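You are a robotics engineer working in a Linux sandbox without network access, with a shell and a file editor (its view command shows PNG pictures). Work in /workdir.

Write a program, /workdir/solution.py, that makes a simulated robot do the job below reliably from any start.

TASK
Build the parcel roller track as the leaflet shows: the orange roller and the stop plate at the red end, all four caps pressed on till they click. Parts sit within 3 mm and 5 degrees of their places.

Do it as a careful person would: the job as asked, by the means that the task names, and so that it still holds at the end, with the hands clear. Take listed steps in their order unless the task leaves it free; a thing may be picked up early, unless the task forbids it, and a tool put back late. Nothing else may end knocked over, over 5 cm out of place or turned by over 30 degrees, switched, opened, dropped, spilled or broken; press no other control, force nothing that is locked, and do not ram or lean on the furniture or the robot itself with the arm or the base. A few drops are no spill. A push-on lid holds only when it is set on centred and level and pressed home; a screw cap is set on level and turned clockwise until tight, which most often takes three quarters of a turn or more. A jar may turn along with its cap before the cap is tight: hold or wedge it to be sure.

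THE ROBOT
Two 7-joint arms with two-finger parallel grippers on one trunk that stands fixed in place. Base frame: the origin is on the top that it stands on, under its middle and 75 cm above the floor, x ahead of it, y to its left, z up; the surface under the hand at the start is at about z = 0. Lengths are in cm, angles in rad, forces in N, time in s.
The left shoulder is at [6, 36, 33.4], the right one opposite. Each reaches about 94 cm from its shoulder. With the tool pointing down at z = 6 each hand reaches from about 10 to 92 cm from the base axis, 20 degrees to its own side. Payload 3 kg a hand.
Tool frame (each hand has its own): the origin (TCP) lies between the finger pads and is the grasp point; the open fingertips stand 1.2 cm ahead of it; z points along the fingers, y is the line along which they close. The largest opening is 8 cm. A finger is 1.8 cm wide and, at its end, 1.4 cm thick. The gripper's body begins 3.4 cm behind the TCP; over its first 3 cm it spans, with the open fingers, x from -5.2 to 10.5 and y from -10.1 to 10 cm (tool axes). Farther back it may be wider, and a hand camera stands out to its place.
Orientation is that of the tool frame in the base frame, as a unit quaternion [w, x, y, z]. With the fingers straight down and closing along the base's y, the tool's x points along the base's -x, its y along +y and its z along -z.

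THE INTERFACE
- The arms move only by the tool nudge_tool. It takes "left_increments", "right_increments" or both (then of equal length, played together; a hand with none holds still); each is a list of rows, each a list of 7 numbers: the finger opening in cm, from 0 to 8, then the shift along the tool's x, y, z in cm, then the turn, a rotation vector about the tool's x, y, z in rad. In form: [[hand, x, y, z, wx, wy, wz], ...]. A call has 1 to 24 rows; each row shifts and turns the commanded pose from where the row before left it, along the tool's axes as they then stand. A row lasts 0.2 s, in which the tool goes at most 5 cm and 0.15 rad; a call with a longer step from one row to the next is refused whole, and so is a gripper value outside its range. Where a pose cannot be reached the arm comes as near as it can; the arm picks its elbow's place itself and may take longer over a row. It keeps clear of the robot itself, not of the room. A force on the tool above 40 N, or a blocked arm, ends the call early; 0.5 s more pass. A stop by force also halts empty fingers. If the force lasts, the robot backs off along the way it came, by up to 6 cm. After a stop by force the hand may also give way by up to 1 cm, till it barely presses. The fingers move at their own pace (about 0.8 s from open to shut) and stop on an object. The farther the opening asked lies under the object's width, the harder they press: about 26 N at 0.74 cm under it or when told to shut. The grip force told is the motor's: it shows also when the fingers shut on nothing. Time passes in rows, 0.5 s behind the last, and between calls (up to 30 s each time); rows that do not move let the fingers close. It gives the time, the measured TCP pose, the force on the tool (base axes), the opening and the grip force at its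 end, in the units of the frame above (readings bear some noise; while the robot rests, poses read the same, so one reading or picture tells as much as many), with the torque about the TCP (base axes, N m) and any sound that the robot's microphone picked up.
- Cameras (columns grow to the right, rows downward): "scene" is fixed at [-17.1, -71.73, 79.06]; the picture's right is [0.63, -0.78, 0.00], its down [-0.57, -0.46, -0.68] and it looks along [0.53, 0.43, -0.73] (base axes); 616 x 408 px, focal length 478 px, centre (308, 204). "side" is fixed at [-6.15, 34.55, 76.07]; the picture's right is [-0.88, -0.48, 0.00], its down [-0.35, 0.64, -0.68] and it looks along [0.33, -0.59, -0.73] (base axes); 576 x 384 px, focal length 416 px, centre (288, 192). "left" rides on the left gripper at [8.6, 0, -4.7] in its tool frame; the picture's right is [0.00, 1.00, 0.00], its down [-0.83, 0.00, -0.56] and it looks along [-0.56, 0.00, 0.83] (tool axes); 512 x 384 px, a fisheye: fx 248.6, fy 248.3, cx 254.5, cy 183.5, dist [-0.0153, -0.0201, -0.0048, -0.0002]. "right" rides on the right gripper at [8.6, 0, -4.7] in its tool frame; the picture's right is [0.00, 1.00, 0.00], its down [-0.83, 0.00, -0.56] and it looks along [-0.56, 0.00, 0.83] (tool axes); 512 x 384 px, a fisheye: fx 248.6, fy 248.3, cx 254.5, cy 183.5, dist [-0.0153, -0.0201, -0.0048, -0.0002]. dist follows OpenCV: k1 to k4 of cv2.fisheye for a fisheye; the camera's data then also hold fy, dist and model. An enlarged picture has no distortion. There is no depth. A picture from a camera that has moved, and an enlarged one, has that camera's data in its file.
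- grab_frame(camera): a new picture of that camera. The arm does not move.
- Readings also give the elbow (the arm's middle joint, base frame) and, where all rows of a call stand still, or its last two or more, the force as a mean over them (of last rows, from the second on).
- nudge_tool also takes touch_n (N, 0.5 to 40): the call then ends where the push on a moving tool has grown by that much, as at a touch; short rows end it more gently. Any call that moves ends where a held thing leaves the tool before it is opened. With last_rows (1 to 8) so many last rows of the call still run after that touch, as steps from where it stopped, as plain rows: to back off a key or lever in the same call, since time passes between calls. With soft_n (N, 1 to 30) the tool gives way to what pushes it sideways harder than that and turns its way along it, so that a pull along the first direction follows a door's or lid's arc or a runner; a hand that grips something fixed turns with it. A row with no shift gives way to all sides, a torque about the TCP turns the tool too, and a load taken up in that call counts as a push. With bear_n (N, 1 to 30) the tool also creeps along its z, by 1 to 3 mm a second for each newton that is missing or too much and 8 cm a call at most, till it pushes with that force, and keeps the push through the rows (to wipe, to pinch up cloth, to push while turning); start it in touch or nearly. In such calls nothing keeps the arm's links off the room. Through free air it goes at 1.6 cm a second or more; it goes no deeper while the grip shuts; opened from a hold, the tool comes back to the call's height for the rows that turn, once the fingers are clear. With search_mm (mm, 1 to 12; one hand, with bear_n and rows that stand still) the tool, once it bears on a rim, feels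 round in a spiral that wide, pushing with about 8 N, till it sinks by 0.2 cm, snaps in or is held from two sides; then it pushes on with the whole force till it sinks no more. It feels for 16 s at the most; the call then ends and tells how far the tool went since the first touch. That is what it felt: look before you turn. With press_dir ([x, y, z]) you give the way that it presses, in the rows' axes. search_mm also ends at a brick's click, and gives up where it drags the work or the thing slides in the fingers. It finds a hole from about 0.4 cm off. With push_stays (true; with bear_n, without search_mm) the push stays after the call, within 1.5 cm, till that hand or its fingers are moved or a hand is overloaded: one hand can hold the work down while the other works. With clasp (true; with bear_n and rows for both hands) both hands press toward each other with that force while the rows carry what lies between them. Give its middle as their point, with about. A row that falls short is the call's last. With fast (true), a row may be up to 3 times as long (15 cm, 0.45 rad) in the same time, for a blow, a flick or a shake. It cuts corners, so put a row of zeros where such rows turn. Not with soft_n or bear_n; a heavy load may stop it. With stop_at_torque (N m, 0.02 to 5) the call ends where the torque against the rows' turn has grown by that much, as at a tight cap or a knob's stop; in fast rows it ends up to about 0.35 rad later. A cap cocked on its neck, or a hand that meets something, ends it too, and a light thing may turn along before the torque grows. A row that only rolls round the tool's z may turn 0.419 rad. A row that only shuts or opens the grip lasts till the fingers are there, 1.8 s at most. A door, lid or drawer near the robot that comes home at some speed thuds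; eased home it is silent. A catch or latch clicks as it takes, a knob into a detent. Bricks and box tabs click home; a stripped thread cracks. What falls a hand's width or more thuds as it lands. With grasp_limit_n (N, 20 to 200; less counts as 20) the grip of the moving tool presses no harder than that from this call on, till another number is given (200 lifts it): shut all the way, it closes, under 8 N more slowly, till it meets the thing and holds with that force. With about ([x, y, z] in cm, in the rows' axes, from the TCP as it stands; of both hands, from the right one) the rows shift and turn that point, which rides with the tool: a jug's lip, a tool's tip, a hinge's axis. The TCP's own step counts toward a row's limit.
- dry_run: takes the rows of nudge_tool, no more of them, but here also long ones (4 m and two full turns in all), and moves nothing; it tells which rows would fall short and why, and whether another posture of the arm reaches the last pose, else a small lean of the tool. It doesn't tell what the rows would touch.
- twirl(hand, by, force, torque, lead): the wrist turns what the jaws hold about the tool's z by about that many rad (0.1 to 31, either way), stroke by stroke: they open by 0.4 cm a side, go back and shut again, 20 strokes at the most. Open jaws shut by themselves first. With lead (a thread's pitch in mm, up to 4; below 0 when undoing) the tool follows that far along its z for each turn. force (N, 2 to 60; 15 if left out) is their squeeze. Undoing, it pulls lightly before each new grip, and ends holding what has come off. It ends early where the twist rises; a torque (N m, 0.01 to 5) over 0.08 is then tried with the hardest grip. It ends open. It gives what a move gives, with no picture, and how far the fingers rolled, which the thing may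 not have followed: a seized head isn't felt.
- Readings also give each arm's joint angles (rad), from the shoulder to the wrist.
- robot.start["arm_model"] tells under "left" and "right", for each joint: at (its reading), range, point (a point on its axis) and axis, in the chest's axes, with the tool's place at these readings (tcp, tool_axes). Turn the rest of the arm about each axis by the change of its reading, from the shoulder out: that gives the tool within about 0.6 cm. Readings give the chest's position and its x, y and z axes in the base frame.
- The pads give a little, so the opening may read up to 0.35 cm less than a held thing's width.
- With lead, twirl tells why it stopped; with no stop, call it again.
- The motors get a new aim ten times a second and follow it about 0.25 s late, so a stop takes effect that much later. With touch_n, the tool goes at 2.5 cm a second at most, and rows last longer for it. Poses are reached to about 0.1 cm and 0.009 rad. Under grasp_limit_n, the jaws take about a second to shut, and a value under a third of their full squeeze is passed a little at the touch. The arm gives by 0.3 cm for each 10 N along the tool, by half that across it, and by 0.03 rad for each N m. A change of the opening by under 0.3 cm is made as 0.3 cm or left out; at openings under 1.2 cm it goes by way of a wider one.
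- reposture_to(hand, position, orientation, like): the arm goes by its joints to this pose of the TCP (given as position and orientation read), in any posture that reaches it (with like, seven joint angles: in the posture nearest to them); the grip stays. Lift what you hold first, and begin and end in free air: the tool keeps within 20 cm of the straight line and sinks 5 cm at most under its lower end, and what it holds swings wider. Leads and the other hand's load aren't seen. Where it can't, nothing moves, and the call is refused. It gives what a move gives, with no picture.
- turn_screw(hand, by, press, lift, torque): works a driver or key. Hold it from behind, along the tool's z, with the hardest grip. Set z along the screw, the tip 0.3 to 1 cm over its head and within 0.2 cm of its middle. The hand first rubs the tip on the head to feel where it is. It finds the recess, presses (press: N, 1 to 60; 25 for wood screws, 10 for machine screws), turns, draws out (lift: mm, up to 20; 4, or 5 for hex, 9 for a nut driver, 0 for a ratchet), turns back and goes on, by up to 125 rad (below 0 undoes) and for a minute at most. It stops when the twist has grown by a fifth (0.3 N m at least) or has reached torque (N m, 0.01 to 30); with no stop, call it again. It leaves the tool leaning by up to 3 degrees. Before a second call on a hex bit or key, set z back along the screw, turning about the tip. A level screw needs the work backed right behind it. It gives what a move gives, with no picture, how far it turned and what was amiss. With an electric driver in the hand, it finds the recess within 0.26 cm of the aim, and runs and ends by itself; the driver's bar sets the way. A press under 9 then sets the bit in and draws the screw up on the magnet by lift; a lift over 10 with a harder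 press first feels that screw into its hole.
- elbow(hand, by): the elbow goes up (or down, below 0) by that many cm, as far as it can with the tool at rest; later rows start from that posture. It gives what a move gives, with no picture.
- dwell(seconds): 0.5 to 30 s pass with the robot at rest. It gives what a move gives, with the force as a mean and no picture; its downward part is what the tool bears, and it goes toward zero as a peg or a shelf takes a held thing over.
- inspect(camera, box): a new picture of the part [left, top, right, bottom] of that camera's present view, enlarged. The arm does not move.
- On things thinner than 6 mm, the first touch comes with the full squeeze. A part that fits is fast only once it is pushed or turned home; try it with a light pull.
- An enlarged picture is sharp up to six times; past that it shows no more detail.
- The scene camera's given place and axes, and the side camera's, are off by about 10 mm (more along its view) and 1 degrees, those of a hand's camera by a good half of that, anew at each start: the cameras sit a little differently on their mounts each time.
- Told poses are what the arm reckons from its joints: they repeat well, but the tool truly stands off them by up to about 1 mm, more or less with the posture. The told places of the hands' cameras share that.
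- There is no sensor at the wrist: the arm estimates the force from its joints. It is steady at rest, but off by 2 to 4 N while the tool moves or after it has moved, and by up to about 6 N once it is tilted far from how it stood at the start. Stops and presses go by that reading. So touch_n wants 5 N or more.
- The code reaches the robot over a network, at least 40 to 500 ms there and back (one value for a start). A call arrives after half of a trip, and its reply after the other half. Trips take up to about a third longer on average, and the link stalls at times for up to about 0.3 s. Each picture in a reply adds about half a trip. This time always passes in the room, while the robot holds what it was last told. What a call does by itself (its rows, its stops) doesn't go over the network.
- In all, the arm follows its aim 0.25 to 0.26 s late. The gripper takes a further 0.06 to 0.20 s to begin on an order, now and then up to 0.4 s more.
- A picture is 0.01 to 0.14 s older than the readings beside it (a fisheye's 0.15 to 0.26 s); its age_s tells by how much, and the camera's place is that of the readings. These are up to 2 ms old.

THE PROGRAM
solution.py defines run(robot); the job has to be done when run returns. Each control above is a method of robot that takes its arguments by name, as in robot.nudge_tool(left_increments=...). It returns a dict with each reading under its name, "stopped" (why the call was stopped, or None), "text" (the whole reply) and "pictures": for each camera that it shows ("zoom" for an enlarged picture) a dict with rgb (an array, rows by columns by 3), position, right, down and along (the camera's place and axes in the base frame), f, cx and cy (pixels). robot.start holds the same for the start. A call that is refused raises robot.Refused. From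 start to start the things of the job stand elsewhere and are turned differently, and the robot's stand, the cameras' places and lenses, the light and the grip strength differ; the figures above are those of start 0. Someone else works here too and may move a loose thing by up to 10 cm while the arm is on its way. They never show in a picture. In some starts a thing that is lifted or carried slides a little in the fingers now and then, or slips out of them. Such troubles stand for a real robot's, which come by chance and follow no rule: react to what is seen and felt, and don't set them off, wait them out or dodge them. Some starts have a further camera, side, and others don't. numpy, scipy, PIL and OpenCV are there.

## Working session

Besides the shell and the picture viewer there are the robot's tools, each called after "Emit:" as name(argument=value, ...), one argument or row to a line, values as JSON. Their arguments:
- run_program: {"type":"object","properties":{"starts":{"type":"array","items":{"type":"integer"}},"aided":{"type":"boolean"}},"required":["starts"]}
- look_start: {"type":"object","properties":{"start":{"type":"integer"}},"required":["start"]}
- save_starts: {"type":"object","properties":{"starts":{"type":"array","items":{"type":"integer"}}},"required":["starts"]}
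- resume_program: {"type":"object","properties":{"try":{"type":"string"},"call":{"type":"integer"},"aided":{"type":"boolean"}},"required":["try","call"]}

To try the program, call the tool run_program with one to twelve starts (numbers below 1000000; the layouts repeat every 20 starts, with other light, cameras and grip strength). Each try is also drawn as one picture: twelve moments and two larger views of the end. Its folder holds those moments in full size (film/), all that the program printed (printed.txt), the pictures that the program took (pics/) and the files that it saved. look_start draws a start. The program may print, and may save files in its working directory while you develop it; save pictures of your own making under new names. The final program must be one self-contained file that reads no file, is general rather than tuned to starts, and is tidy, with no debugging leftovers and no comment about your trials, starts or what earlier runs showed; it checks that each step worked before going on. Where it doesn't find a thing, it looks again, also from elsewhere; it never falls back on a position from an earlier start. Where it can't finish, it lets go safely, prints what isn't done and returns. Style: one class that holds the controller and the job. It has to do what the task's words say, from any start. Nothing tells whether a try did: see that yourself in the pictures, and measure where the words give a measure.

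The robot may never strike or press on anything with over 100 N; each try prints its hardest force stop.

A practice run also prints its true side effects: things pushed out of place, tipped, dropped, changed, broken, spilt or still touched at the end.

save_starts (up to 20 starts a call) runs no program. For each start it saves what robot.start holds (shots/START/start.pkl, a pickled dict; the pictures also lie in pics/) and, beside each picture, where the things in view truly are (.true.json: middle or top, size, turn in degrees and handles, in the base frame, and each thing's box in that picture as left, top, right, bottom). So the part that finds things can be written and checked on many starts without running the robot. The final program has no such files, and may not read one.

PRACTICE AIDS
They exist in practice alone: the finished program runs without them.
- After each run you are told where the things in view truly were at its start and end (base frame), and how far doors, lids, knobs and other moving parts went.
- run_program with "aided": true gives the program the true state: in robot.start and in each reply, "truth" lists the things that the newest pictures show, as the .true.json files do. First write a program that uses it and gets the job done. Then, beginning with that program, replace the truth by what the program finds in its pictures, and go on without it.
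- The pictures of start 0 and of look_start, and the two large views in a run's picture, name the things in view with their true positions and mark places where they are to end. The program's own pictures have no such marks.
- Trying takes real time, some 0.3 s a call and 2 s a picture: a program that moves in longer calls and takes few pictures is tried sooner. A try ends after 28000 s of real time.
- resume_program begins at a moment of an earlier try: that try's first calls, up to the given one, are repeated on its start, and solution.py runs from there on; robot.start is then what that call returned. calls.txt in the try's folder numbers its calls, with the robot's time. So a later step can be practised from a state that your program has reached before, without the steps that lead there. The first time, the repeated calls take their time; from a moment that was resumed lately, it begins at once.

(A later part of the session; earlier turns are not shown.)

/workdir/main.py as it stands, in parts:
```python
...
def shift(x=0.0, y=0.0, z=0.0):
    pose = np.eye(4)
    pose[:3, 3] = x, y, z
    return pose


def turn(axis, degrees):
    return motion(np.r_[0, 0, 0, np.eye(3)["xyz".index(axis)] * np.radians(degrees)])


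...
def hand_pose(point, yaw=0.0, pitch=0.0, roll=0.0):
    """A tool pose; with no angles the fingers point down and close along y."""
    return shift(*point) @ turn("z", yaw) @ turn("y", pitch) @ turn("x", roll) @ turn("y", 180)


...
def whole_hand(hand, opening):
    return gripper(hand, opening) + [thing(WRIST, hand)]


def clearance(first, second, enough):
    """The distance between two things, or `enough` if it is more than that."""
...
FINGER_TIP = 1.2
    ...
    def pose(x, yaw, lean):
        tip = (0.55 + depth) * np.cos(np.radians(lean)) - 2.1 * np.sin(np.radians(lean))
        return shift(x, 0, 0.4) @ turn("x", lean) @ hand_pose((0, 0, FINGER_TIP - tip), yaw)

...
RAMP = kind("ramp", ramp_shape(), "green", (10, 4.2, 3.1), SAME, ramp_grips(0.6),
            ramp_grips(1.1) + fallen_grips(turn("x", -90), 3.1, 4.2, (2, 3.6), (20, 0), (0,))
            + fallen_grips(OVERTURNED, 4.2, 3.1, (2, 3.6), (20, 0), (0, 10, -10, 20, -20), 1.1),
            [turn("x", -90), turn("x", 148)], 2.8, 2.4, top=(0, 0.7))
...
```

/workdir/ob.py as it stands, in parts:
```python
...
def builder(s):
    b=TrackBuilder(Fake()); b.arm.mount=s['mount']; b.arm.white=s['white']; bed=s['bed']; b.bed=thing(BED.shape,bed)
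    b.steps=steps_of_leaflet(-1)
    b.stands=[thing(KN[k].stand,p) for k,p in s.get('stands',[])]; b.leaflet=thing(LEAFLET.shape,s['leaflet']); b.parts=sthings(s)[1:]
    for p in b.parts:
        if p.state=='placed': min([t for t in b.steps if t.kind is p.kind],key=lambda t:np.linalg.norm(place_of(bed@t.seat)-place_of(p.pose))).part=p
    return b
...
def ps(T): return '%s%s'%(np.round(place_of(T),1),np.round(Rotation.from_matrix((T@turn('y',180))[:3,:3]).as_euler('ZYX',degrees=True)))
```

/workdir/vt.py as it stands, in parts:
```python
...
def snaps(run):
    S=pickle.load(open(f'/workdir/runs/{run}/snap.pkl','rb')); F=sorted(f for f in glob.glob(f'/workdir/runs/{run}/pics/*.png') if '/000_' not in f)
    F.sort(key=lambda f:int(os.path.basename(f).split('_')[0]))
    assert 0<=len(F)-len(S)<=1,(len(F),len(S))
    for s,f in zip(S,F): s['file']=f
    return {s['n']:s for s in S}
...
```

```bash
cd /workdir && grep -n -A22 "def ramp_shape" src/a_geo.py; grep -n -A28 "def gripper" src/a_geo.py; cat > t29.py <<'EOF'
import glob,re
for f in sorted(glob.glob('runs/0[12-9]*/log.txt')):
    L=open(f).read().split('\n')
    for i,l in enumerate(L):
        m=re.match(r'workable_plan (\w+) ramp\[(\S+) (\S+) (\S+)\] y(\S+) t(\S+) cost (\S+) take\[(\S+) (\S+) (\S+)\]\[(\S+) (\S+) (\S+)\].*hold\[(\S+) (\S+) (\S+)\]',l)
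        if not m or float(m[6])>20: continue
        res='';ops=[];z=None
        for k in L[i+1:i+40]:
            if k.startswith('  #'):
                mm=re.search(r'\[(\S+) (\S+) (\S+)\]\[.*op(\S+)',k)
                if mm and not res: ops.append(mm[4]+'@'+mm[3])
            if k.startswith('pick ') and not res: res=k[:10].strip()+re.sub(r'.*T\[','T[',k)
            if k.startswith('!!'): res+=' '+k[:50]; break
            if k.startswith('locate_held'): res+=' held '+re.search(r'slid\S.*?\]\[.*?\]',k)[0]; break
            if k.startswith('workable'): break
        print(f[5:16].replace('/log.txt',''),'x',m[2],'z',m[4],'lean',m[13],'hold',m[14],m[16],' '.join(ops[-2:]),res)
EOF
python t29.py | awk '{print}' | tail -90 | cut -c1-170
```

```text
243:def ramp_shape():
244-    """The low side is at -y."""
245-    outline = [(-2.1, -1.55), (2.1, -1.55), (2.1, 1.55), (0.6, 1.55), (-2.1, -0.15)]
246-    return make_shape([piece([(x, y, z) for x in (-5, 5) for y, z in outline], "green"),
247-                       box((-6.4, 6.4), (0.8, 1.4), (0.17, 1.11), "green")])
248-
249-
250-def cap_shape():
251-    return make_shape([post(0, 0, [(-0.85, 1.0), (0.63, 1.0), (0.85, 0.35)], "black")],
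252-                      holes(-0.85, 0.32, [0]))
253-
254-
255-def stand_shape(reach, half_width, side, bottom):
256-    """The four wooden blocks between which a part waits, in the frame of that part."""
257-    return make_shape([box((x - half_width, x + half_width), (0.37 * way, side * way), (bottom, bottom + 2.1))
258-                       for x in (-reach, reach) for way in (-1, 1)], spacing=0.4)
259-
260-
261-def leaflet_shape():
262-    """A card that leans back toward +y from its foot along the x axis."""
263-    outline = [(0, 0), (0.5, 0), (14.6, 26.5), (15.1, 26.5)]
264-    return make_shape([piece([(x, y, z) for x in (-21, 21) for y, z in outline], "grey")],
265-                      spacing=0.5)
319:def gripper(hand, opening):
320-    return [thing(finger_shape(round(opening, 1)), hand), thing(PALM, hand)]
321-
322-
323-def whole_hand(hand, opening):
324-    return gripper(hand, opening) + [thing(WRIST, hand)]
325-
326-
327-def clearance(first, second, enough):
328-    """The distance between two things, or `enough` if it is more than that."""
329-    apart = np.linalg.norm(apply(first.pose, first.shape.middle) - apply(second.pose, second.shape.middle))
330-    least = enough
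331-    if apart < first.shape.radius + second.shape.radius + enough:
332-        for a, b in ((first, second), (second, first)):
333-            points = apply(inverse(b.pose) @ a.pose, a.shape.probes)
334-            points = points[depth_in(b.shape.bounds, points) < least]
335-            if len(points):
336-                least = min(least, *(depth_in(solid, points).min() for solid in b.shape.pieces))
337-    return least
338-
339-
340-BLOCKED = 100.0
341-
342-
343-def crowding(movers, obstacles, wanted=1.0, least=0.08):
344-    """A cost for coming near things; BLOCKED or more if they would touch."""
345-    cost = 0.0
346-    for mover, obstacle in product(movers, obstacles):
347-        room = clearance(mover, obstacle, wanted)
024_start1/ x 39.11 z 2.25 lean -6 hold -3.50 0.45 4.36@2.92 4.32@5.43 pick TrueT[39.3, -33.0, 4.6] y0.0 t0  held slid[0.02 -0.00 -0.30][-6.2 -0.2 -0.3]
024_start1/ x 29.78 z 2.15 lean 0 hold -1.40 0.45 4.19@2.60 4.19@5.07 pick TrueT[29.8, 1.4, 4.6] y89.0 t0  held slid[0.17 -0.16 0.07][-0.1 -0.1 -0.5]
025_start0/ x 39.12 z 2.30 lean -6 hold -3.50 0.45 4.26@2.94 4.23@5.40 pick TrueT[39.0, -33.0, 4.7] y0.0 t3  held slid[-0.06 -0.17 -0.23][-2.7 0.1 -0.0]
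025_start0/ x 29.80 z 2.17 lean 0 hold -1.40 0.45 4.17@2.72 4.17@5.27 pick TrueT[29.8, 1.2, 4.7] y90.0 t0  held slid[-0.00 0.07 -0.05][-0.0 -0.3 0.1]
025_start1/ x 39.08 z 2.23 lean -6 hold -3.50 0.45 4.36@2.87 4.36@5.40 pick TrueT[39.2, -33.0, 4.7] y0.0 t0  held slid[0.07 0.03 -0.23][-5.6 0.1 -0.2]
025_start1/ x 29.78 z 2.13 lean 0 hold -1.40 0.45 4.19@2.64 4.16@5.13 pick TrueT[29.9, 1.4, 4.7] y89.0 t0  held slid[0.25 -0.12 0.03][-0.0 -0.1 -0.5]
025_start2/ x 39.07 z 2.26 lean -3 hold -0.70 0.45 4.23@2.82 4.20@5.22 pick TrueT[38.9, -33.0, 4.5] y0.0 t2  held slid[0.08 -0.02 -0.18][-1.1 0.0 0.1]
025_start4/ x 39.05 z 2.40 lean -6 hold -3.50 0.45 5.48@2.84 0.00@2.83  !! pick #329 the fingers did not close on the part
025_start4/ x 40.22 z 2.28 lean -12 hold 3.50 0.45 4.41@3.26 ped@4.68  !! pick #355 the part could not be lifted 0.94/238
025_start4/ x 38.74 z 2.21 lean -3 hold 3.50 0.45 4.23@2.77 4.23@5.27 pick TrueT[38.9, -37.1, 4.7] y-3.0 t1  held slid[0.12 -0.06 -0.07][-2.3 0.2 -0.4]
025_start5/ x 39.08 z 2.26 lean -6 hold -3.50 0.45 4.28@2.99 4.22@5.33 pick TrueT[39.2, -33.1, 4.5] y0.0 t4  held slid[-0.04 0.02 -0.38][-1.6 -0.0 -0.1]
025_start5/ x 29.76 z 2.12 lean 0 hold -1.40 0.45 4.18@2.61 4.18@5.04 pick TrueT[29.9, 1.4, 4.6] y89.0 t0  held slid[0.09 -0.13 0.07][0.0 0.2 -0.7]
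026_start2/ x 39.04 z 2.16 lean -6 hold -0.70 0.45 4.26@3.05 4.14@5.36 pick TrueT[39.1, -33.1, 4.4] y0.0 t6  held slid[0.06 -0.03 -0.40][0.4 0.3 0.0]
026_start3/ x 39.35 z 2.14 lean -3 hold -2.80 0.45 4.25@2.79 4.25@5.26 pick TrueT[39.3, -33.0, 4.7] y0.0 t1  held slid[-0.18 -0.10 -0.00][-2.1 -0.0 -0.2]
027_start10 x 39.09 z 2.15 lean -6 hold -3.50 0.45 4.36@2.81 4.36@5.33 pick TrueT[39.1, -33.1, 4.7] y0.0 t0  held slid[0.11 -0.07 -0.10][-5.5 0.1 0.4]
027_start4/ x 39.06 z 2.18 lean -6 hold -3.50 0.45 4.35@2.87 4.15@5.39 pick TrueT[39.2, -33.0, 4.5] y0.0 t6  held slid[0.25 -0.11 -0.40][0.4 -0.1 -0.3]
027_start6/ x 39.30 z 2.13 lean -3 hold -3.50 0.45 4.22@2.90 4.15@5.34 pick TrueT[39.4, -33.1, 4.5] y0.0 t3  held slid[0.05 -0.05 -0.30][0.5 0.0 0.1]
027_start7/ x 41.69 z 2.14 lean -12 hold -2.10 0.45 4.49@3.10 4.49@5.54 pick TrueT[41.6, -27.9, 4.6] y6.0 t0  held slid[-0.17 -0.02 -0.44][-11.9 0.2 0.4]
027_start8/ x 38.96 z 2.10 lean -6 hold -1.40 0.45 4.32@2.80 4.16@5.24 pick TrueT[39.1, -33.0, 4.5] y0.0 t6  held slid[0.18 -0.06 -0.36][0.3 0.2 -0.0]
027_start9/ x 39.22 z 2.16 lean -6 hold -3.50 0.45 4.31@2.93 4.17@5.34 pick TrueT[39.3, -33.1, 4.4] y0.0 t6  held slid[-0.01 -0.07 -0.38][0.3 -0.1 -0.0]
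028_start11 x 39.04 z 2.14 lean -3 hold -3.50 0.45 4.28@2.71 4.26@5.18 pick TrueT[39.1, -33.1, 4.6] y0.0 t0  !! travel #473 the part slipped in the fingers 
028_start11 x 39.01 z 2.24 lean -6 hold -2.10 0.45 5.50@8.96  !! pick #508 the part is no longer where it was 0.
028_start11 x 39.13 z 2.22 lean -6 hold -3.50 0.45 4.36@2.86 4.36@5.39 pick TrueT[39.1, -39.2, 4.7] y-9.0 t1  held slid[-0.04 -0.04 -0.19][-5.2 0.1 0.7]
028_start12 x 39.15 z 2.14 lean -3 hold -3.50 0.45 4.20@2.78 4.14@5.16 pick TrueT[39.2, -33.0, 4.5] y0.0 t3  !! travel #681 the part slipped in the fingers 
028_start12 x 34.73 z 2.62 lean 6 hold 0.70 0.45 5.47@6.74 ped@4.90  !! pick #768 the hand met something on its way dow
028_start12 x 34.71 z 2.62 lean -3 hold 0.70 0.45 4.12@3.40 4.12@5.89 pick TrueT[34.7, -18.9, 5.0] y-19.0 t5  held slid[0.04 0.04 -0.38][2.9 -4.9 0.1]
028_start13 x 39.18 z 2.13 lean -6 hold -1.40 0.45 4.22@3.04 4.15@5.38 pick TrueT[39.1, -33.0, 4.5] y0.0 t6  !! travel #414 the part slipped in the fingers 
028_start13 x 38.53 z 2.15 lean -3 hold -0.70 0.45 4.22@2.71 4.22@5.23 pick TrueT[38.5, -26.8, 4.7] y-28.0 t0  held slid[-0.16 0.05 -0.05][-2.3 0.2 0.1]
028_start14 x 39.12 z 2.12 lean -3 hold -0.70 0.45 4.27@2.71 4.27@5.17 pick TrueT[39.0, -33.0, 4.6] y0.0 t0  !! travel #392 the part slipped in the fingers 
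028_start14 x 39.65 z 2.20 lean -6 hold -0.70 0.45 4.35@2.84 4.35@5.34 pick TrueT[39.6, -30.5, 4.6] y-7.0 t0  held slid[-0.04 0.02 -0.20][-5.7 -0.2 -0.0]
029_start15 x 39.18 z 2.12 lean -3 hold -2.80 0.45 4.27@2.72 4.27@5.20 pick TrueT[39.1, -33.0, 4.6] y0.0 t0  held slid[-0.11 -0.03 -0.09][-3.1 -0.4 0.6]
029_start16 x 39.17 z 2.06 lean -6 hold -3.50 0.45 4.29@2.77 4.29@5.23 pick TrueT[39.4, -33.0, 4.7] y0.0 t2  held slid[0.09 -0.17 -0.21][-4.5 0.2 0.2]
029_start17 x 39.12 z 2.13 lean -6 hold -3.50 0.45 4.31@2.96 4.15@5.41 pick TrueT[39.3, -33.0, 4.5] y0.0 t6  held slid[0.17 -0.15 -0.40][0.3 0.0 -0.3]
030_start15 x 39.20 z 2.11 lean -3 hold -2.80 0.45 4.25@2.77 4.25@5.23 pick TrueT[39.1, -33.1, 4.6] y0.0 t0  held slid[-0.07 -0.04 -0.13][-2.8 -0.3 0.4]
030_start16 x 39.17 z 2.06 lean -3 hold -3.50 0.45 4.26@2.62 4.26@5.07 pick TrueT[39.3, -33.1, 4.6] y-1.0 t0  held slid[0.16 -0.22 -0.05][-2.4 -0.0 -0.9]
030_start17 x 39.12 z 2.13 lean -6 hold -3.50 0.45 5.49@8.84  !! pick #449 the part is no longer where it was 0.
030_start17 x 39.60 z 2.22 lean -9 hold 0.00 0.45 4.37@3.09 ped@4.68  !! pick #486 the part slipped in the fingers 
030_start17 x 39.14 z 2.25 lean -6 hold 0.00 0.45 4.25@3.05 4.19@5.43 pick TrueT[39.3, -40.5, 4.5] y-1.0 t4  held slid[0.08 -0.12 -0.42][-2.3 0.1 -0.2]
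030_start18 x 39.22 z 2.13 lean -6 hold -3.50 0.45 4.32@2.95 4.15@5.36 pick TrueT[39.3, -33.0, 4.4] y0.0 t7  held slid[0.01 -0.08 -0.60][1.3 2.1 -0.1]
031_start19 x 39.26 z 2.17 lean -6 hold -0.70 0.45 4.34@2.87 4.34@5.36 pick TrueT[39.2, -32.9, 4.6] y0.0 t0  held slid[-0.15 -0.10 -0.18][-5.8 0.2 -0.1]
031_start20 x 39.16 z 2.17 lean -3 hold -3.50 0.45 4.22@2.79 4.19@5.27 pick TrueT[39.3, -33.1, 4.6] y0.0 t2  held slid[0.18 -0.12 -0.11][-0.9 -0.3 -0.0]
031_start21 x 39.10 z 2.16 lean -6 hold -3.50 0.45 4.30@2.94 4.14@5.38 pick TrueT[39.2, -33.0, 4.5] y0.0 t6  held slid[0.01 -0.13 -0.42][0.6 -0.1 0.1]
031_start25 x 39.22 z 2.12 lean -6 hold -3.50 0.45 5.49@2.85 0.00@2.85  !! close_on #347 the part is not between the finge
031_start25 x 39.90 z 2.18 lean -9 hold 0.70 0.45 4.39@3.02 ped@5.00  !! pick #385 the part could not be lifted 
031_start25 x 39.49 z 2.19 lean -6 hold 0.70 0.45 4.31@2.95 4.15@5.38 pick TrueT[39.6, -39.8, 4.5] y0.0 t7  !! travel #427 the part slipped in the fingers 
031_start25 x 29.81 z 2.18 lean 0 hold -1.40 0.45 4.17@2.63 4.17@5.09 pick TrueT[29.7, 1.3, 4.6] y-90.0 t0  held slid[0.05 -0.05 -0.03][0.4 -0.1 0.7]
031_start31 x 39.04 z 2.15 lean -6 hold -3.50 0.45 4.26@3.04 4.16@5.34 pick TrueT[39.1, -33.0, 4.4] y0.0 t6  held slid[0.15 -0.06 -0.41][0.5 0.0 -0.0]
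031_start32 x 39.31 z 2.12 lean -3 hold -3.50 0.45 4.24@2.72 4.22@5.25 pick TrueT[39.3, -33.1, 4.7] y0.0 t1  held slid[-0.08 -0.07 -0.12][-1.7 0.2 -0.2]
031_start33 x 39.28 z 2.15 lean -6 hold -1.40 0.45 4.37@2.88 4.37@5.36 pick TrueT[39.3, -33.0, 4.7] y0.0 t0  held slid[-0.07 -0.13 -0.18][-5.4 0.3 -0.0]
031_start34 x 39.06 z 2.14 lean -6 hold -0.70 0.45 4.33@2.81 4.27@5.27 pick TrueT[39.1, -33.0, 4.6] y0.0 t3  held slid[0.05 0.04 -0.18][-3.4 0.0 -0.1]
031_start35 x 39.16 z 2.20 lean -6 hold -2.80 0.45 4.34@2.86 4.27@5.36 pick TrueT[39.1, -33.0, 4.6] y0.0 t3  held slid[-0.11 0.02 -0.22][-3.0 0.2 0.0]
031_start38 x 39.19 z 2.12 lean -6 hold -3.50 0.45 5.49@8.82  !! pick #303 the part is no longer where it was 0.
031_start38 x 41.06 z 2.51 lean -11 hold -2.10 0.45 4.42@3.28 )@3.93  !! pick #340 the part could not be lifted 
031_start38 x 40.79 z 2.26 lean -12 hold -2.10 0.45 4.42@3.29 ped@4.87  !! pick #383 the part slipped in the fingers 
031_start38 x 40.51 z 2.23 lean -12 hold -2.10 0.45 4.37@3.30 ped@4.91  !! pick #426 the part slipped in the fingers 
031_start38 x 40.15 z 2.28 lean -9 hold -1.40 0.45 4.31@3.21 ped@3.99  !! pick #469 the part could not be lifted 
031_start38 x 39.92 z 2.66 lean -10 hold -1.40 0.45 4.34@3.39 ped@4.87  !! pick #512 the part slipped in the fingers 
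031_start38 x 39.60 z 2.57 lean -6 hold -1.40 0.45 4.23@3.14 ped@4.94  !! pick #555 the part slipped in the fingers 
031_start38 x 39.20 z 2.27 lean -6 hold -2.10 0.45 4.20@3.08 4.17@5.42 pick TrueT[39.2, -27.3, 4.6] y0.0 t6  held slid[-0.02 -0.02 -0.32][0.3 -0.1 -0.2]
```

```bash
cd /workdir && sed -n 150,335p src/a_geo.py; for r in 19 20 21 31 32 33 34 35; do awk '/workable_plan right ramp/{f=1} f&&/slot_in/{print; exit}' runs/031_start$r/log.txt; done; cat ob.py
```

```text
def along(start, end, spacing, least=1):
    count = max(least, int(np.ceil(np.linalg.norm(end - start) / spacing)))
    points = start + ((np.arange(count) + 0.5) / count)[:, None] * (end - start)
    return points, (end - start) / np.linalg.norm(end - start)


def make_shape(pieces, marks=(), spacing=0.2, least=1):
    """Samples the outer edges of the pieces and of the marks (outline, normal, colour)."""
    rows = []
    for solid in pieces:
        on_face = np.abs(solid.planes[:, :3] @ solid.corners.T + solid.planes[:, 3:]) < 1e-4
        for a, b in combinations(range(len(on_face)), 2):
            ends = solid.corners[on_face[a] & on_face[b]]
            if len(ends) != 2:
                continue
            points, tangent = along(ends[0], ends[1], spacing, least)
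            one, two = solid.planes[a, :3], solid.planes[b, :3]
            for other in pieces:
                for lift in (0.02 * one - 0.01 * two, 0.02 * two - 0.01 * one):
                    if other is not solid:
                        points = points[depth_in(other, points + lift) > 0]
            rows += [(p, tangent, one, two, one + two, one @ two < 0.86, solid.colour or "")
                     for p in points]
    for outline, normal, colour in marks:
        outline = np.array(outline, float)
        for start, end in zip(outline, np.roll(outline, -1, axis=0)):
            points, tangent = along(start, end, spacing)
            outward = np.cross(tangent, normal)
            rows += [(p, tangent, normal, normal, outward, True, colour) for p in points]
    names = "points", "tangents", "one", "two", "outward", "sharp", "colours"
    corners = np.vstack([solid.corners for solid in pieces])
    low, high = corners.min(axis=0), corners.max(axis=0)
    shape = Record(pieces=pieces, bounds=box(*zip(low, high)), middle=(low + high) / 2,
                   radius=np.linalg.norm(high - low) / 2,
                   **{name: np.array(column) for name, column in zip(names, zip(*rows))})
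    sparse = np.unique(np.round(shape.points / 0.4), axis=0, return_index=True)[1]
    shape.probes = np.vstack([corners, shape.points[sparse], *(solid.corners.mean(axis=0) for solid in pieces)])
    return shape


RAIL_GAP = 5.85         # from the middle of the bed to each row of pins
PIN_REACH = 13.4        # from the middle of a rail to each hole
PIN_TOP = 6.2           # above the bed
BED_THICKNESS = 0.8
SLOTS = (-11.6, -8.6, -4.3, 0.0, 4.3, 8.6, 11.6)
UP = np.array([0.0, 0.0, 1.0])


def holes(z, radius, xs=(-PIN_REACH, PIN_REACH)):
    """Holes for the pins, as marks on a part's face at that height."""
    side = np.sign(z)
    return [([(x + a, side * b, z) for a, b in circle(radius, 16)], side * UP, "") for x in xs]


def bed_shape():
    """The origin is the middle of the top, and x points to the red end."""
    pieces = [box((-15.5, 15.5), (-7.56, 7.56), (-BED_THICKNESS, 0), "grey")]
    for x, y in product((-PIN_REACH, PIN_REACH), (-RAIL_GAP, RAIL_GAP)):
        pieces.append(post(x, y, [(0, 0.3), (PIN_TOP - 0.4, 0.3), (PIN_TOP, 0.15)], sides=16))
    arrow = [(6.09, 0), (2.39, 2.05), (2.39, 0.585), (-6, 0.585), (-6, -0.585), (2.39, -0.585),
             (2.39, -2.05)]
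    patch = [(12.22, -4.61), (15.03, -4.61), (15.03, 4.61), (12.22, 4.61)]
    return make_shape(pieces, [([(x, y, 0) for x, y in arrow], UP, "grey"),
                               ([(x, y, 0) for x, y in patch], UP, "red")])


def rail_shape():
    pieces = [box((-14.3, 14.3), (-0.7, 0.7), (-1.4, 0.2), "metal")]
    walls = [-14.3] + [slot + side for slot in SLOTS for side in (-0.38, 0.38)] + [14.3]
    for a, b in zip(walls[::2], walls[1::2]):
        top = (a + 0.11 * (a > -14), b - 0.11 * (b < 14))
        outline = [(a, 0.2), (b, 0.2), (top[0], 1.4), (top[1], 1.4)]
        outline += [(x, 1.12) for x in (a, b) if abs(x) < 14]
        pieces.append(piece([(x, y, z) for x, z in outline for y in (-0.7, 0.7)], "metal"))
    return make_shape(pieces, holes(1.4, 0.39) + holes(-1.4, 0.39))


def bar_shape():
    return make_shape([box((-14.3, 14.3), (-0.7, 0.7), (-1.1, 1.1), "yellow")],
                      holes(1.1, 0.37) + holes(-1.1, 0.37))


def roller_shape(colour):
    return make_shape([rod(10, 1.25, 0.15, colour), rod(12.8, 0.3, 0.09, sides=12)])


def plate_shape():
    return make_shape([box((-4.97, 4.97), (-0.3, 0.3), (-3.1, 3.07), "red"),
                       box((-6.4, 6.4), (-0.3, 0.3), (-1.4, -0.44), "red")], spacing=0.3, least=18)


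def ramp_shape():
    """The low side is at -y."""
    outline = [(-2.1, -1.55), (2.1, -1.55), (2.1, 1.55), (0.6, 1.55), (-2.1, -0.15)]
    return make_shape([piece([(x, y, z) for x in (-5, 5) for y, z in outline], "green"),
                       box((-6.4, 6.4), (0.8, 1.4), (0.17, 1.11), "green")])


def cap_shape():
    return make_shape([post(0, 0, [(-0.85, 1.0), (0.63, 1.0), (0.85, 0.35)], "black")],
                      holes(-0.85, 0.32, [0]))


def stand_shape(reach, half_width, side, bottom):
    """The four wooden blocks between which a part waits, in the frame of that part."""
    return make_shape([box((x - half_width, x + half_width), (0.37 * way, side * way), (bottom, bottom + 2.1))
                       for x in (-reach, reach) for way in (-1, 1)], spacing=0.4)


def leaflet_shape():
    """A card that leans back toward +y from its foot along the x axis."""
    outline = [(0, 0), (0.5, 0), (14.6, 26.5), (15.1, 26.5)]
    return make_shape([piece([(x, y, z) for x in (-21, 21) for y, z in outline], "grey")],
                      spacing=0.5)


@lru_cache(maxsize=None)
def finger_shape(opening):
    """Both fingers, in the tool frame."""
    pieces, inner = [], opening / 2
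    root = (0.1, -0.6), (1.5, -0.6), (2.6, -2.4), (2.6, -3.4), (0.1, -3.4)
    for side in (-1, 1):
        pieces.append(box((-0.9, 0.9), (side * inner, side * (inner + 1.4)), (-0.6, 1.2)))
        pieces.append(piece([(x, side * (inner + y), z) for x in (-1.05, 1.05) for y, z in root]))
    return make_shape(pieces, spacing=0.4)


PALM = make_shape([piece([(x * w, y, z) for x in (-1, 1) for y in (-10.1, 10.1)
                          for w, z in ((1.9, -3.4), (2.4, -7), (3.2, -10))]),
                   box((-5.2, -2), (-1.4, 1.4), (-10, -4.7))], spacing=0.8)
WRIST = make_shape([box((2, 10.5), (-1.8, 1.8), (-9, -3.4)),
                    post(0, 0, [(-10, 4.5), (-13, 6), (-17, 5), (-28, 5)], sides=12)], spacing=1.5)
GROUND = make_shape([box((-90, 90), (-60, 60), (-9, 0))], spacing=20)


def thing(shape, pose, **more):
    return Record(shape=shape, pose=pose, **more)


def among(item, items):
    return any(item is other for other in items)


def lowest(item):
    return apply(item.pose, item.shape.probes)[:, 2].min()


def crosses(solid, starts, rays, grow):
    outside = starts @ solid.planes[:, :3].T + solid.planes[:, 3] - grow
    rate = rays @ solid.planes[:, :3].T + 1e-9
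    share = -outside / rate
    return np.where(rate < 0, share, 0).max(axis=1) < np.where(rate > 0, share, 1).min(axis=1)


def hidden(eye, points, things, grow):
    """Which points lie behind the things, each grown by a margin."""
    result = np.zeros(len(points), bool)
    for item in things:
        back = inverse(item.pose)
        starts = apply(back, points)
        rays = apply(back, eye) - starts
        near = np.flatnonzero(crosses(item.shape.bounds, starts, rays, grow))
        for solid in item.shape.pieces if len(near) else ():
            result[near] |= crosses(solid, starts[near], rays[near], grow)
    return result


def gripper(hand, opening):
    return [thing(finger_shape(round(opening, 1)), hand), thing(PALM, hand)]


def whole_hand(hand, opening):
    return gripper(hand, opening) + [thing(WRIST, hand)]


def clearance(first, second, enough):
    """The distance between two things, or `enough` if it is more than that."""
    apart = np.linalg.norm(apply(first.pose, first.shape.middle) - apply(second.pose, second.shape.middle))
    least = enough
    if apart < first.shape.radius + second.shape.radius + enough:
        for a, b in ((first, second), (second, first)):
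            points = apply(inverse(b.pose) @ a.pose, a.shape.probes)
            points = points[depth_in(b.shape.bounds, points) < least]
            if len(points):
slot_in True h[1.70 1.73] 
slot_in True h[2.19 2.13] 
slot_in True h[2.01 2.05] 
slot_in True h[1.96 2.01] 
slot_in True h[2.19 2.17] 
slot_in True h[1.76 1.72] 
slot_in True h[1.92 1.89] 
slot_in True h[1.99 1.92] 
import pickle,sys,glob,os,time
exec(open('/workdir/vt.py').read().replace("open('/workdir/src/c_find.py').read())","open('/workdir/src/c_find.py').read()+open('/workdir/src/d_job.py').read())"))
class Fake:
    Refused=KeyError
    def __init__(s,k=0): s.start=pickle.load(open(f'/workdir/shots/{k}/start.pkl','rb'))
def builder(s):
    b=TrackBuilder(Fake()); b.arm.mount=s['mount']; b.arm.white=s['white']; bed=s['bed']; b.bed=thing(BED.shape,bed)
    b.steps=steps_of_leaflet(-1)
    b.stands=[thing(KN[k].stand,p) for k,p in s.get('stands',[])]; b.leaflet=thing(LEAFLET.shape,s['leaflet']); b.parts=sthings(s)[1:]
    for p in b.parts:
        if p.state=='placed': min([t for t in b.steps if t.kind is p.kind],key=lambda t:np.linalg.norm(place_of(bed@t.seat)-place_of(p.pose))).part=p
    return b
def margin(h):
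    a=h[:3,2]; t=place_of(h)-21*a-np.array([6,-36,33.4]); l=t@a; s=np.linalg.norm(t-l*a); return np.hypot(s-8.8,l)-21.3
def ps(T): return '%s%s'%(np.round(place_of(T),1),np.round(Rotation.from_matrix((T@turn('y',180))[:3,:3]).as_euler('ZYX',degrees=True)))
```

View /workdir/start0/pics/000_scene.png

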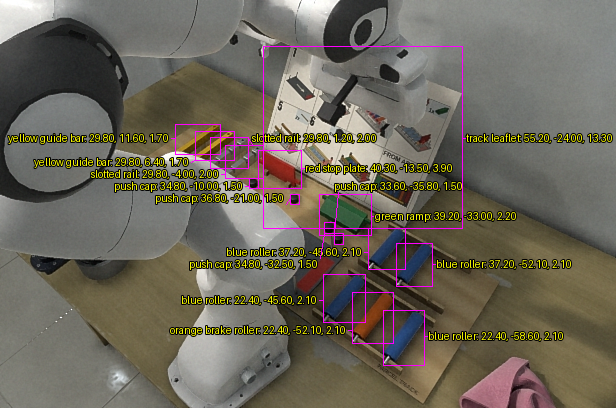

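```bash
cd /workdir && cat > t30.py <<'EOF'
exec(open('/workdir/ob.py').read())
for run in ('031_start19','031_start33','031_start38'):
    S=snaps(run); s=[s for s in S.values() if s['leaflet'] is not None and len(s['parts'])==15][0]; b=builder(s)
    ramp=[p for p in b.parts if p.kind is RAMP][0]
    print(run,'leaflet',ps(b.leaflet.pose),'ramp',ps(ramp.pose))
    for dx in (0,1,2,3):
        row=[]
        for lean in range(0,22,3):
            sn=np.sin(np.radians(lean))
            for depth in (0.6,min(0.6+4.2*sn,1.25-1.95*sn)):
                tip=(0.55+depth)*np.cos(np.radians(lean))-2.1*sn
                h=shift(dx)@ramp.pose@shift(0,0,0.4)@turn('x',lean)@hand_pose((0,0,FINGER_TIP-tip),180)
                row.append('%5.2f'%min(clearance(m,b.leaflet,3) for m in whole_hand(h,5.3)))
            row.append('|')
        print(dx,' '.join(row))
EOF
python t30.py; grep -n -B14 -A8 -m1 'F\[.*5[0-9]\]\|54' runs/031_start32/log.txt >/dev/null; awk '/put_on_pin/{print NR": "$0}' runs/031_start32/log.txt
```

```text
031_start19 leaflet [ 45.8 -23.8   0.4][  89.    1. -180.] ramp [ 39.3 -33.    2.2][ 90.   0. 180.]
0 -0.21 -0.21 | -0.09 -0.20 |  0.43  0.18 |  0.97  0.76 |  1.54  1.38 |  2.13  2.03 |  2.74  2.71 |  3.00  3.00 |
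1 -0.20 -0.20 | -0.11 -0.11 | -0.20 -0.11 |  0.09 -0.12 |  0.66  0.51 |  1.26  1.16 |  1.87  1.84 |  2.51  2.54 |
2 -0.14 -0.14 | -0.19 -0.21 | -0.21 -0.10 | -0.10 -0.18 | -0.21 -0.13 |  0.38  0.28 |  1.00  0.96 |  1.63  1.67 |
3 -0.18 -0.18 | -0.19 -0.21 | -0.20 -0.22 | -0.12 -0.21 | -0.21 -0.12 | -0.21 -0.18 |  0.12  0.09 |  0.76  0.79 |
031_start33 leaflet [ 45.8 -23.8   0.4][  89.    1. -180.] ramp [ 39.3 -32.9   2.2][  90.    0. -180.]
0 -0.21 -0.21 | -0.12 -0.22 |  0.40  0.14 |  0.94  0.73 |  1.50  1.35 |  2.10  2.00 |  2.71  2.68 |  3.00  3.00 |
1 -0.20 -0.20 | -0.08 -0.14 | -0.22 -0.10 |  0.06 -0.15 |  0.63  0.47 |  1.22  1.12 |  1.84  1.80 |  2.47  2.51 |
2 -0.10 -0.10 | -0.22 -0.19 | -0.19 -0.14 | -0.14 -0.14 | -0.22 -0.16 |  0.35  0.25 |  0.96  0.93 |  1.60  1.63 |
3 -0.22 -0.22 | -0.21 -0.16 | -0.17 -0.20 | -0.16 -0.17 | -0.20 -0.09 | -0.21 -0.14 |  0.09  0.05 |  0.72  0.76 |
031_start38 leaflet [ 45.7 -23.9   0.4][  89.    1. -180.] ramp [ 39.2 -33.    2.1][ 90.   0. 180.]
0 -0.22 -0.22 | -0.13 -0.22 |  0.39  0.14 |  0.93  0.72 |  1.50  1.34 |  2.09  1.99 |  2.71  2.67 |  3.00  3.00 |
1 -0.20 -0.20 | -0.08 -0.15 | -0.21 -0.11 |  0.06 -0.15 |  0.63  0.47 |  1.22  1.12 |  1.83  1.80 |  2.47  2.50 |
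2 -0.11 -0.11 | -0.21 -0.20 | -0.19 -0.14 | -0.14 -0.14 | -0.22 -0.16 |  0.35  0.25 |  0.96  0.93 |  1.60  1.63 |
3 -0.21 -0.21 | -0.22 -0.18 | -0.17 -0.21 | -0.16 -0.18 | -0.19 -0.09 | -0.22 -0.14 |  0.09  0.05 |  0.72  0.76 |
260: put_on_pin True h0.43 [] 
284: put_on_pin True h0.05 ['snap'] 
307: put_on_pin True h-0.35 ['snap'] 
334: put_on_pin True h0.06 ['snap'] 
```

```bash
cd /workdir && grep -h -B4 "^put_on_pin" runs/03[01]_*/log.txt | sed -E 's/ J\[[^]]*\]//' | grep -v "^--" | grep -v locate | cut -c1-260 | awk 'NR<=24'; echo; grep -h "^put_on_pin" runs/02[7-9]_*/log.txt runs/03[01]_*/log.txt | sed -E 's/h-?[0-9.]+//' | sort | uniq -c
```

```text
  #639 892s R[18.00 -37.51 9.82][0 49 0] F[2 -2 -2] op1.86 
  #640 893s R[17.99 -37.36 9.81][1 49 0] F[1 -2 -2] op1.86 
  #641 894s R[17.99 -37.48 9.79][1 50 1] F[-0 -3 -2] op1.86 
  #642 896s R[18.05 -37.44 8.46][0 48 0] F[0 -9 13] op1.87 stopped in row 8 (right hand): TOUCH
put_on_pin True h0.32 [] 
  #671 942s R[17.75 -10.50 9.54][91 31 1] F[-1 -2 -0] op1.87 
  #672 945s R[17.78 -10.49 8.19][90 31 -0] F[-0 -3 1] op1.87 stopped in row 10 (right hand): TOUCH
  #673 951s R[17.87 -10.47 8.16][90 31 0] F[-1 -4 1] op1.87 the right tool went since the first touch: [0.1, 0.01, 0.01] stopped in row 4 (right hand): it sank and bears again, or is held from two sides
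  #674 956s R[17.80 -10.49 7.96][91 31 -0] F[-0 -1 -2] op1.87 the right tool went since the first touch: [-0.04, -0.01, -0.19] heard: snap stopped in row 4 (right hand): it sank and bears again, or is held from two sides
put_on_pin True h0.03 ['snap'] 
  #701 993s R[29.50 -37.46 9.60][-40 30 -0] F[1 -1 -0] op1.86 
  #702 994s R[29.65 -37.45 9.62][-40 30 -0] F[0 -1 0] op1.86 
  #703 997s R[29.63 -37.51 8.18][-39 30 -0] F[1 -1 1] op1.86 stopped in row 10 (right hand): TOUCH
  #704 1002s R[29.56 -37.53 8.04][-39 30 0] F[1 -1 1] op1.86 the right tool went since the first touch: [-0.05, -0.01, -0.11] heard: snap stopped in row 4 (right hand): it sank and bears again, or is held from two sides
put_on_pin True h0.07 ['snap'] 
  #732 1039s R[29.51 -10.45 8.99][90 31 0] F[-1 -3 -1] op1.93 stopped in row 6 (right hand): TOUCH
  #733 1041s R[29.48 -10.48 8.30][90 30 0] F[-2 -2 -0] op1.93 stopped in row 7 (right hand): TOUCH
  #734 1046s R[29.39 -10.45 8.21][90 30 -1] F[-1 -2 2] op1.93 the right tool went since the first touch: [-0.07, 0.03, 0.01] stopped in row 4 (right hand): it sank and bears again, or is held from two sides
  #735 1052s R[29.38 -10.47 8.09][90 31 -1] F[0 -3 1] op1.93 the right tool went since the first touch: [-0.02, -0.01, -0.11] heard: snap stopped in row 4 (right hand): it sank and bears again, or is held from two sides
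put_on_pin True h0.11 ['snap'] 
  #702 932s R[18.17 -37.42 9.77][0 49 -0] F[1 -1 3] op1.92 
  #703 934s R[18.27 -37.45 8.50][0 49 -0] F[0 1 2] op1.92 
put_on_pin True h0.40 [] 
  #774 1034s R[17.81 -10.39 9.64][90 30 0] F[2 1 -1] op1.86 

     63 put_on_pin True  ['snap'] 
     28 put_on_pin True  [] 
```

```bash
cd /workdir && sed -n 286,312p runs/031_start32/log.txt | sed -E 's/ J\[[^]]*\]//' | cut -c1-300; sed -n 343,351p src/a_geo.py; cat > t31.py <<'EOF'
import glob,re,collections
C=collections.Counter()
for f in sorted(glob.glob('runs/02[5-9]*/log.txt')+glob.glob('runs/03*/log.txt')):
    L=open(f).read().split('\n')
    for i,l in enumerate(L):
        if l.startswith('put_on_pin'):
            j=i-1
            while L[j].startswith('  #'): j-=1
            seq=''
            for k in L[j+1:i]:
                if 'since the first touch' in k: seq+=' S'+re.search(r'touch: (\[.*?\])',k)[1].replace(' ','')+('!' if 'snap' in k else '')
                elif 'TOUCH' in k: seq+=' T'+re.search(r' (\S+)\]\[',k)[1]+('!' if 'snap' in k else '')
                elif 'stopped' in k: seq+=' X'
            if seq.count('T')>1 or seq.count('S')>2 or 'X' in seq: print(f[5:16],seq,l[11:])
            C[(seq.count('T'),seq.count('S'),'snap' in l)]+=1
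print(C)
EOF
python t31.py
```

```text
  #481 687s R[17.82 -10.30 13.08][89 30 -0] F[-1 -0 -2] op3.36 
  #485 691s R[24.86 -10.40 15.06][89 30 -0] F[-2 2 -4] op3.36 
seated True 0.95/111 0.95/109 cap[17.86 -10.61 7.19] y89.9 t0.2 T[17.8, -10.6, 7.3] y-116.0 t0 
  #489 695s R[33.80 -10.34 20.00][89 30 -0] F[-4 -1 -4] op3.36 
  #490 696s R[33.79 -10.35 20.05][89 30 -0] F[-2 -0 -3] op3.36 right hand out of reach, approached as far as the arm can: row 1
workable_plan right cap[35.52 -18.52 1.42] y0.2 t0.0 cost 3.1 take[35.67 -18.52 2.28][0 30 -0] put[29.64 -37.48 8.11][-40 30 -0] hold[0.15 0.00 0.86][0 30 0] (4.8s)
  #493 705s R[35.64 -18.53 8.27][0 30 0] F[1 -2 1] op3.06 
  #496 709s R[35.67 -18.52 5.79][1 30 0] F[1 -2 0] op3.06 
  #497 712s R[35.73 -18.39 2.23][-0 30 -0] F[-1 -2 1] op3.06 
  #498 713s R[35.73 -18.39 2.24][0 30 -0] F[-1 -2 1] op1.91 
  #499 715s R[35.66 -18.47 4.75][0 30 -0] F[-2 -0 -2] op1.91 
pick True   T[35.4, -18.5, 3.9] y-5.0 t0 
  #501 719s R[30.97 -38.58 10.61][-40 30 -0] F[-0 -1 -0] op1.91 
locate_held 1.00/52 1.00/52 0.99/102 cap[30.88 -38.36 9.85] y-40.0 t1.0 slid[-0.05 0.09 0.10][0.0 -0.7 -0.0] T[30.7, -38.4, 9.8] y-45.0 t1 
locate_track 0.75/258 0.75/258 0.83/213 [23.75 -23.98 1.40] y-89.9 t0.2 
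  #506 723s R[29.64 -37.61 9.62][-40 31 0] F[1 -2 0] op1.91 
  #507 724s R[29.74 -37.50 9.75][-40 31 -1] F[1 -2 0] op1.91 
  #508 726s R[29.86 -37.53 9.14][-40 31 -1] F[1 -0 2] op1.91 stopped in row 5 (right hand): TOUCH
  #509 728s R[29.86 -37.54 9.14][-40 31 -1] F[0 -0 1] op1.91 stopped in row 3 (right hand): TOUCH
  #510 734s R[29.20 -37.93 7.72][-39 33 -1] F[-4 -1 7] op1.92 the right tool went since the first touch: [-0.68, -0.4, -1.43] heard: snap stopped in row 4 (right hand): the force on the tool passed its limit at 54 N (the readings are from after the stop)
  #511 736s R[29.04 -38.00 7.68][-39 33 -1] F[-4 -1 8] op1.91 the right tool went since the first touch: [-0.15, -0.07, -0.01] stopped in row 4 (right hand): the force on the tool passed its limit at 47 N (the readings are from after the stop)
put_on_pin True h-0.35 ['snap'] 
  #512 738s R[29.04 -38.00 7.68][-39 33 -1] F[-0 -2 -0] op2.41 
  #513 740s R[29.09 -38.03 12.67][-39 33 -1] F[1 -3 -1] op2.41 
  #517 743s R[33.44 -32.52 14.62][-39 33 -1] F[0 -2 1] op2.41 
  #520 746s R[29.09 -38.02 12.71][-39 33 -1] F[1 -1 -0] op2.41 
  #521 748s R[29.10 -38.00 12.71][-39 33 -1] F[0 -1 0] op0.00 
def crowding(movers, obstacles, wanted=1.0, least=0.08):
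    """A cost for coming near things; BLOCKED or more if they would touch."""
    cost = 0.0
    for mover, obstacle in product(movers, obstacles):
        room = clearance(mover, obstacle, wanted)
        if room < least:
            return BLOCKED
        cost += 2 * (1 - room / wanted) ** 2
    return cost
028_start11  T9.18 T9.09 S[-0.05,-0.03,-0.87]! S[-0.02,0.0,-0.07] True h-0.03 ['snap'] 
030_start15  T8.99 T8.30 S[-0.07,0.03,0.01] S[-0.02,-0.01,-0.11]! True h0.11 ['snap'] 
030_start17  T9.01 T8.25 S[-0.08,0.0,-0.1]! True h0.09 ['snap'] 
030_start18  T9.18 T8.33! S[-0.01,0.0,-0.01] True h0.11 ['snap'] 
030_start18  T8.92 T8.40 S[-0.04,-0.12,-0.22] S[0.05,-0.01,0.02] S[-0.05,-0.02,-0.11]! True h0.62 ['snap'] 
031_start21  T9.15 T8.25 S[-0.05,-0.01,-0.1]! True h0.07 ['snap'] 
031_start32  T9.14 T9.14 S[-0.68,-0.4,-1.43]! S[-0.15,-0.07,-0.01] True h-0.35 ['snap'] 
031_start34  T9.02 T8.22 S[-0.05,0.03,0.01] S[0.0,-0.04,-0.28]! True h-0.12 ['snap'] 
031_start35  T8.98 T8.28 S[-0.07,0.02,-0.07] S[0.01,-0.03,-0.23]! True h-0.14 ['snap'] 
Counter({(1, 2, True): 38, (1, 1, True): 32, (0, 0, False): 17, (1, 0, False): 12, (1, 2, False): 5, (2, 2, True): 5, (2, 1, True): 3, (1, 1, False): 2, (1, 0, True): 1, (2, 3, True): 1})
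```

```bash
cd /workdir && awk '/#502 /{f=1} /#575 /{f=0} f' runs/031_start25/log.txt | sed -E 's/ J\[[^]]*\]//' | cut -c1-250 | head -60; echo; grep -B8 -A3 '^!! travel #130' runs/031_start25/log.txt | sed -E 's/ J\[[^]]*\]//' | cut -c1-200;  grep -B8 -A3 '^!! travel #453' runs/031_start20/log.txt | sed -E 's/ J\[[^]]*\]//' | cut -c1-200
```

```text
  #502 728s R[36.51 -22.83 9.58][179 0 -12] F[0 -0 -3] op4.46 
locate_held 0.98/189 0.98/188 0.97/333 ramp[38.59 -22.26 8.01] y178.9 t149.0 slid[-0.04 0.26 0.02][-18.6 0.4 -0.0] T[38.5, -22.3, 8.0] y89.0 t149 
  #508 736s R[37.72 -6.18 24.56][39 -1 68] F[-1 1 -2] op4.45 
  #509 738s R[38.00 -1.58 28.01][-0 0 90] F[-1 0 -4] op4.45 
  #511 744s L[34.69 6.20 25.72][-0 0 -109] F[2 1 0] op6.00 
  #512 747s L[34.52 0.59 27.70][-0 -0 -109] F[1 1 -1] op6.00 
  #513 749s L[34.55 0.58 27.62][-0 -0 -109] F[1 1 -0] op4.17 
  #514 750s R[38.00 -1.56 28.00][-0 0 90] F[-1 0 -2] op6.24 
  #515 752s R[37.99 -7.64 27.97][-0 0 90] F[-2 -0 -3] op6.24 
  #517 757s R[28.18 -66.04 35.94][-45 15 0] F[-0 1 -3] op6.24 
  #518 dry left hand would fall short: row 4, 5, 6 (row 4: joint 1 at its end (1 is at the shoulder); short by 3.2 cm and 0.524 rad; another posture of the arm reaches the last pose)
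  #519 dry left hand would fall short: row 4, 5, 6 (row 4: joint 1 at its end (1 is at the shoulder); short by 3.6 cm and 0.593 rad; another posture of the arm reaches the last pose)
  #520 dry left hand would fall short: row 4, 5, 6 (row 4: joint 1 at its end (1 is at the shoulder); short by 3.1 cm and 0.506 rad; another posture of the arm reaches the last pose)
  #522 760s L[43.52 0.48 32.69][-0 -0 -109] F[2 -1 -2] op4.17 
  #523 763s L[43.49 0.52 32.68][-0 -0 -109] F[2 -1 -0] op4.17 
  #524 dry left hand would fall short: row 4, 5, 6 (row 4: joint 1 at its end (1 is at the shoulder); short by 4.8 cm and 0.576 rad; another posture of the arm reaches the last pose)
  #525 dry left hand would fall short: row 4, 5, 6 (row 4: joint 1 at its end (1 is at the shoulder); short by 4.3 cm and 0.506 rad; another posture of the arm reaches the last pose)
  #526 dry left hand would fall short: row 4, 5, 6 (row 4: joint 1 at its end (1 is at the shoulder); short by 4.8 cm and 0.559 rad; another posture of the arm reaches the last pose)
  #527 dry left hand would fall short: row 4, 5, 6 (row 4: joint 1 at its end (1 is at the shoulder); short by 4.8 cm and 0.576 rad; another posture of the arm reaches the last pose)
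  #528 dry left hand would fall short: row 4, 5, 6 (row 4: joint 1 at its end (1 is at the shoulder); short by 4.3 cm and 0.506 rad; another posture of the arm reaches the last pose)
  #529 dry left hand would fall short: row 4, 5, 6 (row 4: joint 1 at its end (1 is at the shoulder); short by 4.8 cm and 0.559 rad; another posture of the arm reaches the last pose)
!! travel #529 there is no free way 
forget attempt ramp[44.88 0.08 32.83] y-0.5 t109.0 0.97/333 
ramp: there is no free way
  #530 765s L[43.51 0.53 32.67][-0 -0 -109] F[2 -1 -0] op4.17 
  #531 767s L[43.48 0.49 34.62][-0 -0 -109] F[3 -1 -2] op4.17 
  #534 773s L[29.92 1.15 15.54][-148 -2 -20] F[0 2 -0] op4.17 
  #535 775s L[31.32 1.38 6.54][180 -0 -0] F[1 1 0] op4.17 
locate_held 0.91/133 0.91/133 0.88/332 ramp[30.00 1.35 6.26] y-179.8 t0.5 slid[-0.07 0.03 0.15][0.5 -0.2 0.4] T[29.9, 1.3, 6.2] y-90.0 t1 
  #540 779s L[31.20 1.33 4.44][180 0 -0] F[1 1 0] op4.17 
  #541 782s L[31.13 1.23 2.47][179 0 -1] F[1 2 2] op4.17 stopped in row 12 (left hand): TOUCH
  #542 784s L[31.13 1.23 2.46][179 0 -1] F[1 2 1] op5.67 
  #543 786s L[31.10 1.27 7.47][179 0 -1] F[-0 0 0] op5.67 
forget set_down ramp[29.85 1.29 2.12] y180.0 t0.0 0.88/332 
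  #544 788s L[31.11 1.21 11.42][179 0 -1] F[1 1 -0] op5.67 
  #546 791s L[40.11 1.22 16.43][179 0 -1] F[-0 2 1] op5.67 
  #547 792s L[40.10 1.21 16.44][179 0 -1] F[1 1 0] op5.67 
  #549 798s L[31.46 47.90 30.65][-18 11 -0] F[2 1 -0] op5.67 
  #550 801s L[28.04 66.04 36.14][45 15 -0] F[1 1 0] op5.67 
  #552 804s R[35.95 -51.98 25.93][-0 34 0] F[-2 1 -2] op6.24 
  #556 809s R[35.98 -24.02 26.04][0 34 -0] F[-0 2 -2] op6.24 
  #560 814s R[36.07 4.02 25.96][-0 34 0] F[1 -0 -2] op6.24 
locate_track 0.90/317 0.91/318 0.89/323 [23.64 -23.98 1.36] y-90.0 t0.1 
  #565 821s R[41.25 0.88 13.59][-0 34 0] F[0 0 -2] op8.00 
  #570 825s R[32.14 7.99 13.60][0 34 0] F[-0 0 -1] op8.00 

workable_plan right rail[29.84 1.27 1.97] y-0.0 t0.0 cost 1.6 take[31.19 1.27 2.83][180 29 0] put[29.48 -25.25 3.63][90 29 0] hold[-1.35 0.00 0.86][0 29 0] (1.6s)
  #122 166s R[31.09 1.31 8.90][180 29 -0] F[-1 -0 -2] op2.49 
  #125 169s R[31.19 1.27 6.33][-180 29 0] F[-1 -2 -2] op2.49 
  #126 172s R[31.30 1.24 2.88][-180 29 0] F[-1 0 -1] op2.49 
  #127 173s R[31.33 1.22 2.89][180 29 -0] F[-1 -1 -0] op1.40 
  #128 175s R[31.24 1.26 5.37][180 29 -0] F[-0 -1 -5] op1.40 
pick True   T[29.7, 1.3, 4.5] y0.0 t0 
  #130 177s R[30.47 -3.57 11.74][163 29 -1] F[-1 -1 -3] op0.00 stopped in row 7 (right hand): the held thing left the tool
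!! travel #130 the part slipped in the fingers 
forget attempt rail[29.17 -3.19 10.88] y163.6 t0.5 1.00/202 
rail: the part slipped in the fingers
  #131 178s R[30.49 -3.60 11.71][163 29 -0] F[-1 -1 -3] op0.00 
workable_plan right cap[34.80 -9.86 1.47] y-0.3 t0.0 cost 9.9 take[34.84 -9.64 2.27][80 49 0] put[17.93 -37.27 8.55][-0 49 -0] hold[0.23 0.00 0.80][0 49 0] (8.3s)
  #445 660s R[35.03 -9.66 8.25][79 49 -0] F[2 -2 -3] op3.20 
  #448 664s R[34.84 -9.72 5.76][79 49 -0] F[1 -1 -0] op3.20 
  #449 667s R[34.91 -9.56 2.29][79 49 -0] F[1 -1 -0] op3.20 
  #450 668s R[34.92 -9.56 2.30][79 49 -0] F[1 -2 0] op1.89 
  #451 670s R[34.90 -9.64 4.81][79 49 -0] F[2 -2 -1] op1.89 
pick True   T[34.8, -10.1, 4.0] y-90.0 t0 
  #453 672s R[34.93 -9.72 10.52][80 49 -0] F[2 -2 -3] op0.00 stopped in row 4 (right hand): the held thing left the tool
!! travel #453 the part slipped in the fingers 
forget attempt cap[34.81 -9.93 9.72] y79.7 t0.2 0.94/47 
cap: the part slipped in the fingers
  #454 673s R[34.92 -9.72 10.49][79 49 -0] F[2 -2 -2] op0.00 
```

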